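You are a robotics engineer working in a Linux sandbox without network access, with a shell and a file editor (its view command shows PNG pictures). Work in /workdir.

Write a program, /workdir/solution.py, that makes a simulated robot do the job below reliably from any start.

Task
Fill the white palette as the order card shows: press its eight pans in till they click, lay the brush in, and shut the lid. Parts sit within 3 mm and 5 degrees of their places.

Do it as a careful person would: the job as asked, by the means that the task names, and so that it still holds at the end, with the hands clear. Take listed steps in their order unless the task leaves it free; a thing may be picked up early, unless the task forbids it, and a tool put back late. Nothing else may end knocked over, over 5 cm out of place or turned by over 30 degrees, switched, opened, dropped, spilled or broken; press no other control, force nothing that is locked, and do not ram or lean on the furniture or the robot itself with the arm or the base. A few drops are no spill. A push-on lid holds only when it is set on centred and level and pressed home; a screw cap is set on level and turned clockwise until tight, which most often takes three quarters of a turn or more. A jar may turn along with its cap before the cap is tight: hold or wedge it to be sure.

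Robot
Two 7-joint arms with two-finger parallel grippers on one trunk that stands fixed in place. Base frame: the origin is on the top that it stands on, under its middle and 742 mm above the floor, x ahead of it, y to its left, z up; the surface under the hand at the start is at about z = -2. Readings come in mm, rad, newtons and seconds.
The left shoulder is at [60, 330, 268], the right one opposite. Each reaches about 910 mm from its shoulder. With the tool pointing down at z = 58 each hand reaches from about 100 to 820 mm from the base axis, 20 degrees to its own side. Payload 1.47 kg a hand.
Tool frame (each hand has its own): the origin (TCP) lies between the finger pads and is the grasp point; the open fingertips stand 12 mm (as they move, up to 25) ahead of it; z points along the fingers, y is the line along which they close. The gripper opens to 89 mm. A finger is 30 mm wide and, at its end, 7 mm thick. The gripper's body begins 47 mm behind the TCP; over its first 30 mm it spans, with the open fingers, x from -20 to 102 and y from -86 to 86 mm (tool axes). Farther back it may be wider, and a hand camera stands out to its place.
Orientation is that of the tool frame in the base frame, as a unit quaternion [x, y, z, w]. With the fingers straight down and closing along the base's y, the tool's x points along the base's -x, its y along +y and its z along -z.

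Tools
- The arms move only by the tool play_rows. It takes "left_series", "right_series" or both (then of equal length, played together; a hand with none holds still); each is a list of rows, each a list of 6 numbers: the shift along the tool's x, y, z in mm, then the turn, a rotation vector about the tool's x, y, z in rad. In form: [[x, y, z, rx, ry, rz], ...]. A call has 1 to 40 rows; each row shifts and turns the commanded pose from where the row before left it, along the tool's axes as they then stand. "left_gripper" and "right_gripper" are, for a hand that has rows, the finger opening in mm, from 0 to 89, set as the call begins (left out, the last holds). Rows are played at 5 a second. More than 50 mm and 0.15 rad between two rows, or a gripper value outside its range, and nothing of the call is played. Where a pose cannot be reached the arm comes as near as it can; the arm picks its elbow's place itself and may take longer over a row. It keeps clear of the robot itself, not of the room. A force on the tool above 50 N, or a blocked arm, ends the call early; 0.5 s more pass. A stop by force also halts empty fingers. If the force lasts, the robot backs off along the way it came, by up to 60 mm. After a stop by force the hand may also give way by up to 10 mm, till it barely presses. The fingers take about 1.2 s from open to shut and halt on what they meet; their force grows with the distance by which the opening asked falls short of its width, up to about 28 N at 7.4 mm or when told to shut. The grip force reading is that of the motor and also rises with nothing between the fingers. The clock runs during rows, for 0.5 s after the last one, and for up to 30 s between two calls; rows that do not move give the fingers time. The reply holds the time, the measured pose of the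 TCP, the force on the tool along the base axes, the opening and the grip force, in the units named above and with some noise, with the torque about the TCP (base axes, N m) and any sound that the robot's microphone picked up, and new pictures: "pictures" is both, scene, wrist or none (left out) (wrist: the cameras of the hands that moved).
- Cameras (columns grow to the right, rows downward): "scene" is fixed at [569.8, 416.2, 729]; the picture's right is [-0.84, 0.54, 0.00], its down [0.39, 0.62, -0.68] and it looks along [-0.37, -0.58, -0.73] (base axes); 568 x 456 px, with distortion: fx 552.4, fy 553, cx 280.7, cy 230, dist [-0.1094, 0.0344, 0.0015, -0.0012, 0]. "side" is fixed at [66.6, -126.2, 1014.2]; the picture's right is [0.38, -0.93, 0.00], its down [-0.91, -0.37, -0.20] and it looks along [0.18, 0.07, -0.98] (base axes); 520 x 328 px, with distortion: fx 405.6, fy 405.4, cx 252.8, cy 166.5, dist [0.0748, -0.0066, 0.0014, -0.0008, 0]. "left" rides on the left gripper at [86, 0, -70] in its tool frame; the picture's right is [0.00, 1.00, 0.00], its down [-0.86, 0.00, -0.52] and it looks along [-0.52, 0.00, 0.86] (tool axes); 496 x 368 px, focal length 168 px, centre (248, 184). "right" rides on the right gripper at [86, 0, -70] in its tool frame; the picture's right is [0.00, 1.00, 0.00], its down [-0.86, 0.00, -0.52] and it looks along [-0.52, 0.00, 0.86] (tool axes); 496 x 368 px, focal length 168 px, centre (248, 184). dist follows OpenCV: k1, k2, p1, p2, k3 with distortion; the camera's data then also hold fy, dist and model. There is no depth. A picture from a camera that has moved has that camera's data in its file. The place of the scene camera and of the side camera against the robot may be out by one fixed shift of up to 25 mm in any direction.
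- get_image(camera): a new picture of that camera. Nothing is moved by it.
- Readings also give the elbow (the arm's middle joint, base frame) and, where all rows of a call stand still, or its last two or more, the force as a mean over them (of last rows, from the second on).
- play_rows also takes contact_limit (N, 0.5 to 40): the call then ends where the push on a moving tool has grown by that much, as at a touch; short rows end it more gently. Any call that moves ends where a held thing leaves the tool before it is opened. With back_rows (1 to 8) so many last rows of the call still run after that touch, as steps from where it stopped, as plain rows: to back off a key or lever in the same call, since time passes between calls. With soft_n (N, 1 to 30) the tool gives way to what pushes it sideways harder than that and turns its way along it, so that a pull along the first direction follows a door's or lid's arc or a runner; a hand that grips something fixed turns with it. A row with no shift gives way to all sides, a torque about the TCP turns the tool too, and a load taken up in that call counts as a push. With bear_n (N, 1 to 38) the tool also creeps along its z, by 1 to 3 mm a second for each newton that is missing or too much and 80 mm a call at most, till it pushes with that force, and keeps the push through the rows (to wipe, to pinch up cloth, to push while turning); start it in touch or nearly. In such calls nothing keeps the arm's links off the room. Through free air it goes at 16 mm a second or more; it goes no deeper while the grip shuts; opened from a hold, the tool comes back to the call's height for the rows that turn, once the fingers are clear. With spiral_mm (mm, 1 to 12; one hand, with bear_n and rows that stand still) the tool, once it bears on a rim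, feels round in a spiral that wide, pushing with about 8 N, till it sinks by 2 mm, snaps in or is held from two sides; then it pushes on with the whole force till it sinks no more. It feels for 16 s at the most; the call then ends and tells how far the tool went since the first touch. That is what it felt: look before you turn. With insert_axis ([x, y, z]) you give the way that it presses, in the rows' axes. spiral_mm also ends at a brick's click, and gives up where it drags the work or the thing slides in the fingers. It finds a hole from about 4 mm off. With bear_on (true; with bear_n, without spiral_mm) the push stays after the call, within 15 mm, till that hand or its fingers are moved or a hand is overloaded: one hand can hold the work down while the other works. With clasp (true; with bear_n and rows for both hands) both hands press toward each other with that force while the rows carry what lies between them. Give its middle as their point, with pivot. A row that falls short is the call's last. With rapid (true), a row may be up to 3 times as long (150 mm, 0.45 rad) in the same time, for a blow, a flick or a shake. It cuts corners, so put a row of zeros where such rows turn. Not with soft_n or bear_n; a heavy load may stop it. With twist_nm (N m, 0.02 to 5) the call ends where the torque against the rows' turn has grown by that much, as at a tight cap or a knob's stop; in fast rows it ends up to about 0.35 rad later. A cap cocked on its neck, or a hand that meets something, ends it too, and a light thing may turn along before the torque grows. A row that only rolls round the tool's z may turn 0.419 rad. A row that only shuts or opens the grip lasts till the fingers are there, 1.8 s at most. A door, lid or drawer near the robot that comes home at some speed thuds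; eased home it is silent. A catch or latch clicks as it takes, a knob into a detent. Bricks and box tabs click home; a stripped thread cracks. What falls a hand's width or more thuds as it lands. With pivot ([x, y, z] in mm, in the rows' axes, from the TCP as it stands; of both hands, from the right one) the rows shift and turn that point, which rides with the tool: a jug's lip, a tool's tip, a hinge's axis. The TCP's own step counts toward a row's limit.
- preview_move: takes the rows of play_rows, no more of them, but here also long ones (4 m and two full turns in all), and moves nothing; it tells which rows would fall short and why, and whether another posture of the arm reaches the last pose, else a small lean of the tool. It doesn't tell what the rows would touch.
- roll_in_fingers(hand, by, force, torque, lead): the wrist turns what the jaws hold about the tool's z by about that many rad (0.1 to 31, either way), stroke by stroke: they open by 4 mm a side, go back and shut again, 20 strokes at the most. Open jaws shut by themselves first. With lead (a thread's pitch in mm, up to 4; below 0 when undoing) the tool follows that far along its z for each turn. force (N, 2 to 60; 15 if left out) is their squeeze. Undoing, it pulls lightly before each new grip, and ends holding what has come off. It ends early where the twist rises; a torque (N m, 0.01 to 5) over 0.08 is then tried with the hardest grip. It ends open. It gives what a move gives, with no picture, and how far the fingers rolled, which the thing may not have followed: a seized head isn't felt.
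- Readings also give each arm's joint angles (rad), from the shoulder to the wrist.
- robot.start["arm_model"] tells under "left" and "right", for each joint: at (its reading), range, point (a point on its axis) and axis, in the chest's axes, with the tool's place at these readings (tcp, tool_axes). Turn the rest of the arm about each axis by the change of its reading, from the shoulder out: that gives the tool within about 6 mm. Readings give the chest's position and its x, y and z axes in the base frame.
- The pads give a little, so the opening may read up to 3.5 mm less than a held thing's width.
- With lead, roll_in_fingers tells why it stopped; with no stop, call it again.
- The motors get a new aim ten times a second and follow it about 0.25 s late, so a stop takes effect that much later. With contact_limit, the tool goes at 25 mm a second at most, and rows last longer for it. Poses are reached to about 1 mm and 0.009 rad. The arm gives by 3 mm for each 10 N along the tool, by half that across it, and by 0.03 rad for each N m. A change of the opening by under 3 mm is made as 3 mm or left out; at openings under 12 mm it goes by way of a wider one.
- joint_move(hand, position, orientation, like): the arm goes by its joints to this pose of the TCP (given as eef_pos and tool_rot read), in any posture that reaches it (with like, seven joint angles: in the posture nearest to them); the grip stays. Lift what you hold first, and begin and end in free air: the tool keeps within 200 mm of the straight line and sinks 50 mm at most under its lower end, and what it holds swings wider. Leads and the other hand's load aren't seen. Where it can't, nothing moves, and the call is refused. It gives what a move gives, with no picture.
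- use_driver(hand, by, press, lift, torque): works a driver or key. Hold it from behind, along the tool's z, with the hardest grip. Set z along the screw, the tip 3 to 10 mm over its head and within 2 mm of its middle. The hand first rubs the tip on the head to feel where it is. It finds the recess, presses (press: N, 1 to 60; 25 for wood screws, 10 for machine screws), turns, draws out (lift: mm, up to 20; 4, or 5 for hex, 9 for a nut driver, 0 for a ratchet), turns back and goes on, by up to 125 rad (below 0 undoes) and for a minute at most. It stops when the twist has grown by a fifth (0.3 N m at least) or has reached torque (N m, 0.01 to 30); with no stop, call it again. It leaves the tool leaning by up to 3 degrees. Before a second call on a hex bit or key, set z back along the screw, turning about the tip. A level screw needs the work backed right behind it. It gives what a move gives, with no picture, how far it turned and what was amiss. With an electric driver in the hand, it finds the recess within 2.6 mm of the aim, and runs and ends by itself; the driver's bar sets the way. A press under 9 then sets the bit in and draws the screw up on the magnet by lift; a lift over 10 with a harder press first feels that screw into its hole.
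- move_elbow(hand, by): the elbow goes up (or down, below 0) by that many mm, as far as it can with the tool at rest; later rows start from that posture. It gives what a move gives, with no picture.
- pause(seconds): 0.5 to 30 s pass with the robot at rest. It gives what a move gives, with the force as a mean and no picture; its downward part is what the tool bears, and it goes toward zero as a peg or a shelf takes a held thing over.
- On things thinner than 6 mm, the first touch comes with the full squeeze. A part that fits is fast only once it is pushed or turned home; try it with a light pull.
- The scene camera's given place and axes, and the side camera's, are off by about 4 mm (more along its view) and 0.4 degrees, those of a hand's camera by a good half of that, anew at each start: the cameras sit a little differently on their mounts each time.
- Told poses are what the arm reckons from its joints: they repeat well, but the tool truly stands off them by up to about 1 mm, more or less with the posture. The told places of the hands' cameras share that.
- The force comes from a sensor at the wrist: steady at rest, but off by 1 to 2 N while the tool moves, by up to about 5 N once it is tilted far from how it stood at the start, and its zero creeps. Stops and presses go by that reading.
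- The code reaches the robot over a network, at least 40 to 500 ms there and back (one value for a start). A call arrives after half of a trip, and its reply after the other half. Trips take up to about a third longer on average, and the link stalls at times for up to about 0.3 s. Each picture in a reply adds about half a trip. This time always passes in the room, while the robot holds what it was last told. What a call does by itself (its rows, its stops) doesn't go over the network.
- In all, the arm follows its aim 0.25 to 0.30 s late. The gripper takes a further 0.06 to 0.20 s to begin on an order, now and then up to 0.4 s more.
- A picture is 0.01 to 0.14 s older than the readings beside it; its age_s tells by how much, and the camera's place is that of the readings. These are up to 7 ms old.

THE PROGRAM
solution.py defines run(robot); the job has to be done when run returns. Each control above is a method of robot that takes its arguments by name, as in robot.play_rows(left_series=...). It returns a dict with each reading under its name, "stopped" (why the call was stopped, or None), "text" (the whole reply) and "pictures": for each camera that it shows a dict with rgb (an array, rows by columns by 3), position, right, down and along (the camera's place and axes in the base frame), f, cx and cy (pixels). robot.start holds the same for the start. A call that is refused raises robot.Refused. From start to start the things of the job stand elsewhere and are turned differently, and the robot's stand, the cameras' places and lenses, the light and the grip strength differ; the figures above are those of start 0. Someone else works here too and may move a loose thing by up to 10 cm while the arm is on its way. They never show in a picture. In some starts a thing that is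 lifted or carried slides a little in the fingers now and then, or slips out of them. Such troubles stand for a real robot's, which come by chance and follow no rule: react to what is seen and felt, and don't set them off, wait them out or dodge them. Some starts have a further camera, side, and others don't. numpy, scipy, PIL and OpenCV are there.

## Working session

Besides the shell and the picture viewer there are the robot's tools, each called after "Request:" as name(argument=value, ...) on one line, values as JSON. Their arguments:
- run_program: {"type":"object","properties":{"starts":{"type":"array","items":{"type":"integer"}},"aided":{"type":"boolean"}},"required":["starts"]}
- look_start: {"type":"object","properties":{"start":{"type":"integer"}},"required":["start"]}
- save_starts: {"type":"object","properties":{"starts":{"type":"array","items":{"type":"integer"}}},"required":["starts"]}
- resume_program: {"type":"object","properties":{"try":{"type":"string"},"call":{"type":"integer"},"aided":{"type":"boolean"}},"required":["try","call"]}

Start 0 reads:
time: 0.0
left_eef_pos: [461.8, -32.0, 292.6]
left_tool_rot: [0.0, 1.0, 0.0, 0.0]
left_ft_force: [0.0, 0.0, 0.0]
left_wrist_torque: [0.0, 0.0, 0.0]
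left_gripper_width: 88.7
left_grip_force: 0.1
left_joint angles: [0.515, 0.222, 0.251, 1.588, -0.056, 1.34, -2.368]
left_elbow: [153.0, 263.0, 542.9]
right_eef_pos: [390.2, -531.0, 235.9]
right_tool_rot: [-0.001, 1.0, -0.001, 0.001]
right_ft_force: [0.0, 0.0, 0.0]
right_wrist_torque: [0.0, 0.0, 0.0]
right_gripper_width: 88.7
right_grip_force: 0.1
right_joint angles: [-1.042, -0.316, 0.452, 2.307, 0.15, 1.122, 2.464]
right_elbow: [56.8, -278.8, 560.9]
chest position: [0.0, -0.0, 268.0]
chest axes: [[1.0, 0.0004, 0.0], [-0.0004, 1.0, 0.0], [0.0, 0.0, 1.0]]
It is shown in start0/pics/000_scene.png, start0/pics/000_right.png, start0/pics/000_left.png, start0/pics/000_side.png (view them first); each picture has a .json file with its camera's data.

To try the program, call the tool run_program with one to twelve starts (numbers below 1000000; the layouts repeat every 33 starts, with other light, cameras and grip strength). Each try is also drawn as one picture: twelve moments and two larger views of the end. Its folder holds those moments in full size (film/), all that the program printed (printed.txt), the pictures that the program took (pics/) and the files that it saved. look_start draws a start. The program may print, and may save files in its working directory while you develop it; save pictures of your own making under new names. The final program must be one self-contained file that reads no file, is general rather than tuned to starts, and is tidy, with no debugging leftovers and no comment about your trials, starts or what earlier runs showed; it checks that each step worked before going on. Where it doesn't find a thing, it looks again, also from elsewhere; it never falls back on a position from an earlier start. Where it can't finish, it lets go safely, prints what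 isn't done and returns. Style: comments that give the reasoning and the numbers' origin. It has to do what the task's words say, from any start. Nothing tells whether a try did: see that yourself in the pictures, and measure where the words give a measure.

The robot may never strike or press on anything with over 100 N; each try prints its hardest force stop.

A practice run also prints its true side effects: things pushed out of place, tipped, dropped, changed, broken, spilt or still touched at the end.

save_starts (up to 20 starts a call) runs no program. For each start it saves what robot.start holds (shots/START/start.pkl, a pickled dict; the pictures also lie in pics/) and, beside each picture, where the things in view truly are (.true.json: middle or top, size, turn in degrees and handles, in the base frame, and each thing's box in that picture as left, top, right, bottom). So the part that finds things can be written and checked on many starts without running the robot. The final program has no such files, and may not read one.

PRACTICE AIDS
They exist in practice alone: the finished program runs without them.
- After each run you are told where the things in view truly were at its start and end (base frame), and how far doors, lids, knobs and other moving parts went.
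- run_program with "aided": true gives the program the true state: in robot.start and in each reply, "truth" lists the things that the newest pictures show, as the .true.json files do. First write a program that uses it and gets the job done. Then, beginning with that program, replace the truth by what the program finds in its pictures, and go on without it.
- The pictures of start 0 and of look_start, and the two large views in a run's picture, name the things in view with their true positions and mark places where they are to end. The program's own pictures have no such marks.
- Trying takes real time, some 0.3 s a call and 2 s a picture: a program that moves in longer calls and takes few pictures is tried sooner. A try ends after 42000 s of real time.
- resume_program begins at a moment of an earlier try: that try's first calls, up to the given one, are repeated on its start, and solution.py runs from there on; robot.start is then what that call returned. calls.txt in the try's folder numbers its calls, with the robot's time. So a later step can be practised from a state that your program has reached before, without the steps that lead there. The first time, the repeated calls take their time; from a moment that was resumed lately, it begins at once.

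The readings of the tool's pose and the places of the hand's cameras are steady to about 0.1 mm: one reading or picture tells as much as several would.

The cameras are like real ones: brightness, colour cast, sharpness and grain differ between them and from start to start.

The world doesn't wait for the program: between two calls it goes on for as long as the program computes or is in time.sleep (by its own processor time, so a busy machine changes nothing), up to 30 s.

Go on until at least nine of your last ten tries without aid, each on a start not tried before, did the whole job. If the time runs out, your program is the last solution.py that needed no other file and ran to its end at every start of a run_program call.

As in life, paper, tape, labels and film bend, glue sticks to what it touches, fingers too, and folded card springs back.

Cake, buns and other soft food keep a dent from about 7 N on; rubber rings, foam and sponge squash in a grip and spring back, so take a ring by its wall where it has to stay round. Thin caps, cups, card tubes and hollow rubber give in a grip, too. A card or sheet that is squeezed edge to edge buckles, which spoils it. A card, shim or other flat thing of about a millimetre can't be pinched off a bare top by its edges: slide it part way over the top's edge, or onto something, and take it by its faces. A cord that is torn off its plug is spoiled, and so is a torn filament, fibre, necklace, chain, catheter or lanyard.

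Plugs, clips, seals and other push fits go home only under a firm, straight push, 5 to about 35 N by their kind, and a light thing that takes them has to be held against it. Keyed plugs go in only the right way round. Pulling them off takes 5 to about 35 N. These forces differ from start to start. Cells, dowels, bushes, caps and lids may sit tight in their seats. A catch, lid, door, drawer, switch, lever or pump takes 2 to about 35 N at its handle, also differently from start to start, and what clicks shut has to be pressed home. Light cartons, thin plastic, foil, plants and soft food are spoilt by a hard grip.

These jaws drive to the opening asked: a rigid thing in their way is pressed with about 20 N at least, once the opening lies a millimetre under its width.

```bash
cd /workdir; ls -laR . | head -50; cat start0/pics/*.json; nproc; free -g; python3 -c "import cv2, scipy, numpy; print(cv2.__version__, scipy.__version__, numpy.__version__)"
```

```text
.:
total 16
drwxr-xr-x  4 agent agent 4096 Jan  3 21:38 .
drwxr-xr-x 22 root  root  4096 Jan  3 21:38 ..
drwxr-xr-x  2 agent agent 4096 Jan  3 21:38 pics
drwxr-xr-x  3 agent agent 4096 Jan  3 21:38 start0

./pics:
total 8
drwxr-xr-x 2 agent agent 4096 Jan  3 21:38 .
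drwxr-xr-x 4 agent agent 4096 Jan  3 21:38 ..

./start0:
total 12
drwxr-xr-x 3 agent agent 4096 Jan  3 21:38 .
drwxr-xr-x 4 agent agent 4096 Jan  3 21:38 ..
drwxr-xr-x 2 agent agent 4096 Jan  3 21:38 pics

./start0/pics:
total 1232
drwxr-xr-x 2 agent agent   4096 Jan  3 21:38 .
drwxr-xr-x 3 agent agent   4096 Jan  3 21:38 ..
-rw-r--r-- 1 agent agent    192 Jan  1  1970 000_left.json
-rw-r--r-- 1 agent agent 277731 Jan  1  1970 000_left.png
-rw-r--r-- 1 agent agent    189 Jan  1  1970 000_right.json
-rw-r--r-- 1 agent agent 262800 Jan  1  1970 000_right.png
-rw-r--r-- 1 agent agent    274 Jan  1  1970 000_scene.json
-rw-r--r-- 1 agent agent 426669 Jan  1  1970 000_scene.png
-rw-r--r-- 1 agent agent    274 Jan  1  1970 000_side.json
-rw-r--r-- 1 agent agent 258885 Jan  1  1970 000_side.png
{"position": [375.2, -32.4, 363.5], "right": [-0.0017, 1.0, 0.0018], "down": [0.8568, 0.0006, 0.5157], "along": [0.5157, 0.0024, -0.8568], "f": 167.5, "cx": 248.0, "cy": 184.0, "age_s": 0.038}{"position": [303.6, -531.5, 305.5], "right": [-0.0025, 1.0, -0.0], "down": [0.8559, 0.0021, 0.517], "along": [0.517, 0.0012, -0.8559], "f": 167.5, "cx": 248.0, "cy": 184.0, "age_s": 0.052}{"position": [569.8, 416.2, 729.0], "right": [-0.8447, 0.5352, 0.0], "down": [0.3906, 0.6165, -0.6836], "along": [-0.3659, -0.5775, -0.7298], "f": 552.4, "cx": 280.7, "cy": 230.0, "fy": 553.0, "dist": [-0.1094, 0.0344, 0.0015, -0.0012, 0], "model": "radial", "age_s": 0.051}{"position": [66.6, -126.2, 1014.2], "right": [0.3762, -0.9265, 0.0], "down": [-0.9084, -0.3689, -0.1967], "along": [0.1823, 0.074, -0.9805], "f": 405.6, "cx": 252.8, "cy": 166.5, "fy": 405.4, "dist": [0.0748, -0.0066, 0.0014, -0.0008, 0], "model": "radial", "age_s": 0.029}2
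               total        used        free      shared  buff/cache   available
Mem:               3           0           3           0           0           3
Swap:              0           0           0
4.12.0 1.16.1 2.3.5
```

View /workdir/start0/pics/000_scene.png

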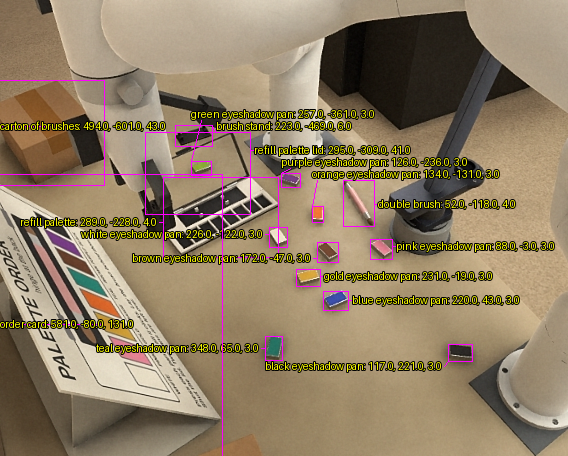

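View /workdir/start0/pics/000_right.png

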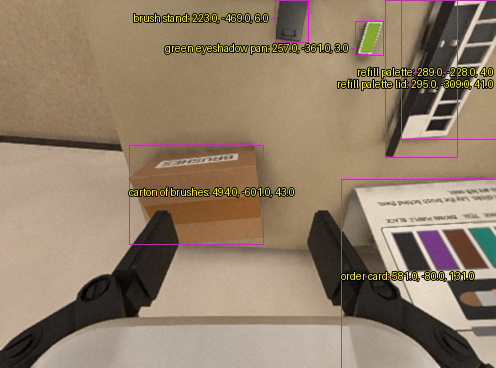

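View /workdir/start0/pics/000_left.png

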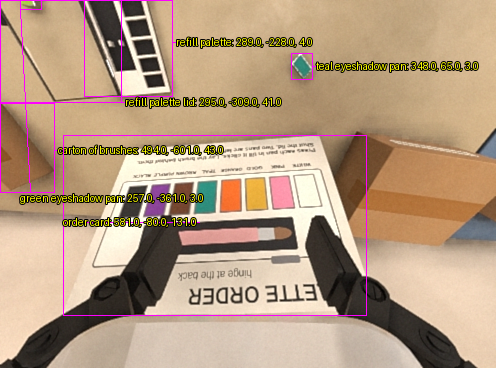

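View /workdir/start0/pics/000_side.png

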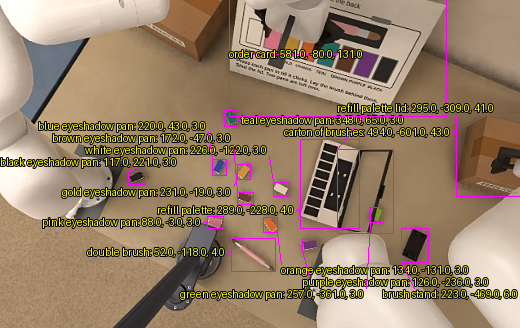

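Request:
save_starts(starts=[0,1,2,3,4,5,6,7,8,9,10,11,12,13,14,15,16,17,18,19])

```text
shots/0: start.pkl, pics/000_scene.true.json, pics/000_right.true.json, pics/000_left.true.json, pics/000_side.true.json
shots/1: start.pkl, pics/000_scene.true.json, pics/000_right.true.json, pics/000_left.true.json, pics/000_side.true.json
shots/2: start.pkl, pics/000_scene.true.json, pics/000_right.true.json, pics/000_left.true.json, pics/000_side.true.json
shots/3: start.pkl, pics/000_scene.true.json, pics/000_right.true.json, pics/000_left.true.json, pics/000_side.true.json
shots/4: start.pkl, pics/000_scene.true.json, pics/000_right.true.json, pics/000_left.true.json, pics/000_side.true.json
shots/5: start.pkl, pics/000_scene.true.json, pics/000_right.true.json, pics/000_left.true.json, pics/000_side.true.json
shots/6: start.pkl, pics/000_scene.true.json, pics/000_right.true.json, pics/000_left.true.json, pics/000_side.true.json
shots/7: start.pkl, pics/000_scene.true.json, pics/000_right.true.json, pics/000_left.true.json, pics/000_side.true.json
shots/8: start.pkl, pics/000_scene.true.json, pics/000_right.true.json, pics/000_left.true.json, pics/000_side.true.json
shots/9: start.pkl, pics/000_scene.true.json, pics/000_right.true.json, pics/000_left.true.json, pics/000_side.true.json
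shots/10: start.pkl, pics/000_scene.true.json, pics/000_right.true.json, pics/000_left.true.json, pics/000_side.true.json
shots/11: start.pkl, pics/000_scene.true.json, pics/000_right.true.json, pics/000_left.true.json, pics/000_side.true.json
shots/12: start.pkl, pics/000_scene.true.json, pics/000_right.true.json, pics/000_left.true.json, pics/000_side.true.json
shots/13: start.pkl, pics/000_scene.true.json, pics/000_right.true.json, pics/000_left.true.json, pics/000_side.true.json
shots/14: start.pkl, pics/000_scene.true.json, pics/000_right.true.json, pics/000_left.true.json, pics/000_side.true.json
shots/15: start.pkl, pics/000_scene.true.json, pics/000_right.true.json, pics/000_left.true.json, pics/000_side.true.json
shots/16: start.pkl, pics/000_scene.true.json, pics/000_right.true.json, pics/000_left.true.json, pics/000_side.true.json
shots/17: start.pkl, pics/000_scene.true.json, pics/000_right.true.json, pics/000_left.true.json, pics/000_side.true.json
shots/18: start.pkl, pics/000_scene.true.json, pics/000_right.true.json, pics/000_left.true.json, pics/000_side.true.json
shots/19: start.pkl, pics/000_scene.true.json, pics/000_right.true.json, pics/000_left.true.json, pics/000_side.true.json
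```

Request:
save_starts(starts=[20,21,22,23,24,25,26,27,28,29,30,31,32,33,34,35,36,37,38,39])

```text
shots/20: start.pkl, pics/000_scene.true.json, pics/000_right.true.json, pics/000_left.true.json, pics/000_side.true.json
shots/21: start.pkl, pics/000_scene.true.json, pics/000_right.true.json, pics/000_left.true.json, pics/000_side.true.json
shots/22: start.pkl, pics/000_scene.true.json, pics/000_right.true.json, pics/000_left.true.json, pics/000_side.true.json
shots/23: start.pkl, pics/000_scene.true.json, pics/000_right.true.json, pics/000_left.true.json, pics/000_side.true.json
shots/24: start.pkl, pics/000_scene.true.json, pics/000_right.true.json, pics/000_left.true.json, pics/000_side.true.json
shots/25: start.pkl, pics/000_scene.true.json, pics/000_right.true.json, pics/000_left.true.json, pics/000_side.true.json
shots/26: start.pkl, pics/000_scene.true.json, pics/000_right.true.json, pics/000_left.true.json, pics/000_side.true.json
shots/27: start.pkl, pics/000_scene.true.json, pics/000_right.true.json, pics/000_left.true.json, pics/000_side.true.json
shots/28: start.pkl, pics/000_scene.true.json, pics/000_right.true.json, pics/000_left.true.json, pics/000_side.true.json
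shots/29: start.pkl, pics/000_scene.true.json, pics/000_right.true.json, pics/000_left.true.json, pics/000_side.true.json
shots/30: start.pkl, pics/000_scene.true.json, pics/000_right.true.json, pics/000_left.true.json, pics/000_side.true.json
shots/31: start.pkl, pics/000_scene.true.json, pics/000_right.true.json, pics/000_left.true.json, pics/000_side.true.json
shots/32: start.pkl, pics/000_scene.true.json, pics/000_right.true.json, pics/000_left.true.json, pics/000_side.true.json
shots/33: start.pkl, pics/000_scene.true.json, pics/000_right.true.json, pics/000_left.true.json, pics/000_side.true.json
shots/34: start.pkl, pics/000_scene.true.json, pics/000_right.true.json, pics/000_left.true.json, pics/000_side.true.json
shots/35: start.pkl, pics/000_scene.true.json, pics/000_right.true.json, pics/000_left.true.json, pics/000_side.true.json
shots/36: start.pkl, pics/000_scene.true.json, pics/000_right.true.json, pics/000_left.true.json, pics/000_side.true.json
shots/37: start.pkl, pics/000_scene.true.json, pics/000_right.true.json, pics/000_left.true.json, pics/000_side.true.json
shots/38: start.pkl, pics/000_scene.true.json, pics/000_right.true.json, pics/000_left.true.json, pics/000_side.true.json
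shots/39: start.pkl, pics/000_scene.true.json, pics/000_right.true.json, pics/000_left.true.json, pics/000_side.true.json
```

```bash
cd /workdir; ls -R shots/0; cat shots/0/pics/000_scene.true.json; python3 -c "
import pickle
d=pickle.load(open('shots/0/start.pkl','rb'))
for k,v in d.items():
    if k=='pictures':
        for c,p in v.items(): print(c,{a:(b if a!='rgb' else b.shape) for a,b in p.items()})
    else: print(k,repr(v))
"
```

```text
shots/0:
pics
start.pkl

shots/0/pics:
000_left.json
000_left.png
000_left.true.json
000_right.json
000_right.png
000_right.true.json
000_scene.json
000_scene.png
000_scene.true.json
000_side.json
000_side.png
000_side.true.json
{"time_s": 0.0, "things": [{"name": "refill palette", "centre": [289.0, -228.0, 4.0], "size": [206.0, 92.0, 12.0], "yaw": -176.0, "tilt": 0, "foot_top_z": [-2.0, 10.0], "box": [163, 177, 278, 257]}, {"name": "double brush", "centre": [52.0, -118.0, 4.0], "size": [128.0, 12.0, 12.0], "yaw": 77.0, "tilt": 0, "foot_top_z": [-2.0, 10.0], "box": [343, 180, 374, 226]}, {"name": "white eyeshadow pan", "centre": [226.0, -122.0, 3.0], "size": [20.0, 34.0, 10.0], "yaw": -5.0, "tilt": 0, "foot_top_z": [-2.0, 8.0], "box": [269, 227, 287, 247]}, {"name": "pink eyeshadow pan", "centre": [88.0, -3.0, 3.0], "size": [20.0, 34.0, 10.0], "yaw": 3.0, "tilt": 0, "foot_top_z": [-2.0, 8.0], "box": [370, 239, 392, 259]}, {"name": "gold eyeshadow pan", "centre": [231.0, -19.0, 3.0], "size": [20.0, 34.0, 10.0], "yaw": 76.0, "tilt": 0, "foot_top_z": [-2.0, 8.0], "box": [296, 269, 320, 286]}, {"name": "orange eyeshadow pan", "centre": [134.0, -131.0, 3.0], "size": [20.0, 34.0, 10.0], "yaw": 146.0, "tilt": 0, "foot_top_z": [-2.0, 8.0], "box": [312, 206, 323, 222]}, {"name": "teal eyeshadow pan", "centre": [348.0, 65.0, 3.0], "size":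 [20.0, 34.0, 10.0], "yaw": -42.0, "tilt": 0, "foot_top_z": [-2.0, 8.0], "box": [265, 336, 282, 360]}, {"name": "brown eyeshadow pan", "centre": [172.0, -47.0, 3.0], "size": [20.0, 34.0, 10.0], "yaw": 2.0, "tilt": 0, "foot_top_z": [-2.0, 8.0], "box": [317, 242, 338, 262]}, {"name": "purple eyeshadow pan", "centre": [126.0, -236.0, 3.0], "size": [20.0, 34.0, 10.0], "yaw": 33.0, "tilt": 0, "foot_top_z": [-2.0, 8.0], "box": [281, 173, 300, 187]}, {"name": "black eyeshadow pan", "centre": [117.0, 221.0, 3.0], "size": [20.0, 34.0, 10.0], "yaw": 49.0, "tilt": 0, "foot_top_z": [-2.0, 8.0], "box": [448, 344, 472, 361]}, {"name": "carton of brushes", "centre": [494.0, -601.0, 43.0], "size": [190.0, 150.0, 90.0], "yaw": -84.0, "tilt": 0, "foot_top_z": [-2.0, 88.0], "box": [-11, 80, 104, 185]}, {"name": "order card", "centre": [581.0, -80.0, 131.0], "size": [420.0, 193.0, 265.0], "yaw": -85.0, "tilt": 0, "foot_top_z": [-2.0, 264.0], "box": [-15, 174, 222, 469]}, {"name": "brush stand", "centre": [223.0, -469.0, 6.0], "size": [70.0, 36.0, 15.0], "yaw": -5.0, "tilt": 0, "foot_top_z": [-2.0, 13.0], "box": [175, 125, 212, 146]}, {"name": "refill palette lid", "centre": [295.0, -309.0, 41.0], "handles": [[297.0, -338.0, 81.0]], "moves": "turns", "axis": [1.0, 0.07, 0.0], "pivot": [292.0, -275.0, 8.0], "now": 125.8, "shut_open": [0.0, 135.0], "box": [145, 132, 250, 214]}, {"name": "green eyeshadow pan", "centre": [257.0, -361.0, 3.0], "size": [20.0, 34.0, 10.0], "yaw": -93.0, "tilt": 0, "foot_top_z": [-2.0, 8.0], "box": [191, 161, 211, 175]}, {"name": "blue eyeshadow pan", "centre": [220.0, 43.0, 3.0], "size": [20.0, 34.0, 10.0], "yaw": -96.0, "tilt": 0, "foot_top_z": [-2.0, 8.0], "box": [323, 291, 348, 310]}]}stopped None
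text 'time: 0.0\nleft_eef_pos: [461.8, -32.0, 292.6]\nleft_tool_rot: [0.0, 1.0, 0.0, 0.0]\nleft_ft_force: [0.0, 0.0, 0.0]\nleft_wrist_torque: [0.0, 0.0, 0.0]\nleft_gripper_width: 88.7\nleft_grip_force: 0.1\nleft_joint angles: [0.515, 0.222, 0.251, 1.588, -0.056, 1.34, -2.368]\nleft_elbow: [153.0, 263.0, 542.9]\nright_eef_pos: [390.2, -531.0, 235.9]\nright_tool_rot: [-0.001, 1.0, -0.001, 0.001]\nright_ft_force: [0.0, 0.0, 0.0]\nright_wrist_torque: [0.0, 0.0, 0.0]\nright_gripper_width: 88.7\nright_grip_force: 0.1\nright_joint angles: [-1.042, -0.316, 0.452, 2.307, 0.15, 1.122, 2.464]\nright_elbow: [56.8, -278.8, 560.9]\nchest position: [0.0, -0.0, 268.0]\nchest axes: [[1.0, 0.0004, 0.0], [-0.0004, 1.0, 0.0], [0.0, 0.0, 1.0]]'
time 0.0
left_eef_pos [461.8, -32.0, 292.6]
left_tool_rot [0.0, 1.0, 0.0, 0.0]
left_ft_force [0.0, 0.0, 0.0]
left_wrist_torque [0.0, 0.0, 0.0]
left_gripper_width 88.7
left_grip_force 0.1
left_joint angles [0.515, 0.222, 0.251, 1.588, -0.056, 1.34, -2.368]
left_elbow [153.0, 263.0, 542.9]
right_eef_pos [390.2, -531.0, 235.9]
right_tool_rot [-0.001, 1.0, -0.001, 0.001]
right_ft_force [0.0, 0.0, 0.0]
right_wrist_torque [0.0, 0.0, 0.0]
right_gripper_width 88.7
right_grip_force 0.1
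right_joint angles [-1.042, -0.316, 0.452, 2.307, 0.15, 1.122, 2.464]
right_elbow [56.8, -278.8, 560.9]
chest position [0.0, -0.0, 268.0]
chest axes [[1.0, 0.0004, 0.0], [-0.0004, 1.0, 0.0], [0.0, 0.0, 1.0]]
scene {'position': array([569.8, 416.2, 729. ]), 'right': array([-0.8447,  0.5352,  0.    ]), 'down': array([ 0.3906,  0.6165, -0.6836]), 'along': array([-0.3659, -0.5775, -0.7298]), 'f': 552.4, 'cx': 280.7, 'cy': 230.0, 'fy': 553.0, 'dist': array([-0.1094,  0.0344,  0.0015, -0.0012,  0.    ]), 'model': 'radial', 'age_s': 0.051, 'rgb': (456, 568, 3)}
right {'position': array([ 303.6, -531.5,  305.5]), 'right': array([-0.0025,  1.    , -0.    ]), 'down': array([0.8559, 0.0021, 0.517 ]), 'along': array([ 0.517 ,  0.0012, -0.8559]), 'f': 167.5, 'cx': 248.0, 'cy': 184.0, 'age_s': 0.052, 'rgb': (368, 496, 3)}
left {'position': array([375.2, -32.4, 363.5]), 'right': array([-0.0017,  1.    ,  0.0018]), 'down': array([8.568e-01, 6.000e-04, 5.157e-01]), 'along': array([ 0.5157,  0.0024, -0.8568]), 'f': 167.5, 'cx': 248.0, 'cy': 184.0, 'age_s': 0.038, 'rgb': (368, 496, 3)}
side {'position': array([  66.6, -126.2, 1014.2]), 'right': array([ 0.3762, -0.9265,  0.    ]), 'down': array([-0.9084, -0.3689, -0.1967]), 'along': array([ 0.1823,  0.074 , -0.9805]), 'f': 405.6, 'cx': 252.8, 'cy': 166.5, 'fy': 405.4, 'dist': array([ 0.0748, -0.0066,  0.0014, -0.0008,  0.    ]), 'model': 'radial', 'age_s': 0.029, 'rgb': (328, 520, 3)}
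arm_model {'left': {'at': [0.51417, 0.22096, 0.25115, 1.58842, -0.0562, 1.33989, -2.36876], 'range': [[-3.05433, 3.05433], [-2.02458, 2.05949], [-3.05433, 3.05433], [-0.05236, 3.15905], [-3.05433, 3.05433], [-1.65806, 3.10669], [-3.05433, 3.05433]], 'point': [[60.0, 330.0, 0.0], [60.0, 330.0, 0.0], [115.9, 298.4, 285.9], [152.7, 262.6, 274.8], [407.2, 20.7, 271.5], [407.2, 20.7, 271.5], [461.6, -32.2, 174.4]], 'axis': [[0.0, 0.0, -1.0], [0.4919, 0.8707, 0.0], [-0.1909, 0.1078, -0.9757], [0.6875, 0.7241, -0.0545], [-0.6972, 0.6792, 0.2295], [0.6978, 0.7163, 0.0002], [0.0004, -0.0006, 1.0]], 'slides': [False, False, False, False, False, False, False], 'tcp': [461.6, -32.1, 24.6], 'tool_axes': [[-1.0, -0.0005, 0.0004], [-0.0005, 1.0, 0.0006], [-0.0004, 0.0006, -1.0]]}, 'right': {'at': [-1.04214, -0.31608, 0.45152, 2.30785, 0.15062, 1.12294, 2.46458], 'range': [[-3.05433, 3.05433], [-2.02458, 2.05949], [-3.05433, 3.05433], [-0.05236, 3.15905], [-3.05433, 3.05433], [-1.65806, 3.10669], [-3.05433, 3.05433]], 'point': [[60.0, -330.0, 0.0], [60.0, -330.0, 0.0], [14.0, -251.3, 278.5], [56.5, -278.6, 293.2], [330.6, -483.4, 214.4], [330.6, -483.4, 214.4], [390.0, -531.0, 117.6]], 'axis': [[0.0, 0.0, 1.0], [0.8634, 0.5044, 0.0], [-0.1568, 0.2685, 0.9504], [0.5677, 0.812, -0.1357], [0.7038, -0.5642, -0.4317], [0.6254, 0.7803, -0.0003], [0.0009, -0.0011, -1.0]], 'slides': [False, False, False, False, False, False, False], 'tcp': [390.1, -531.2, -32.2], 'tool_axes': [[-1.0, -0.0013, -0.0009], [-0.0013, 1.0, -0.0011], [0.0009, -0.0011, -1.0]]}}
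```

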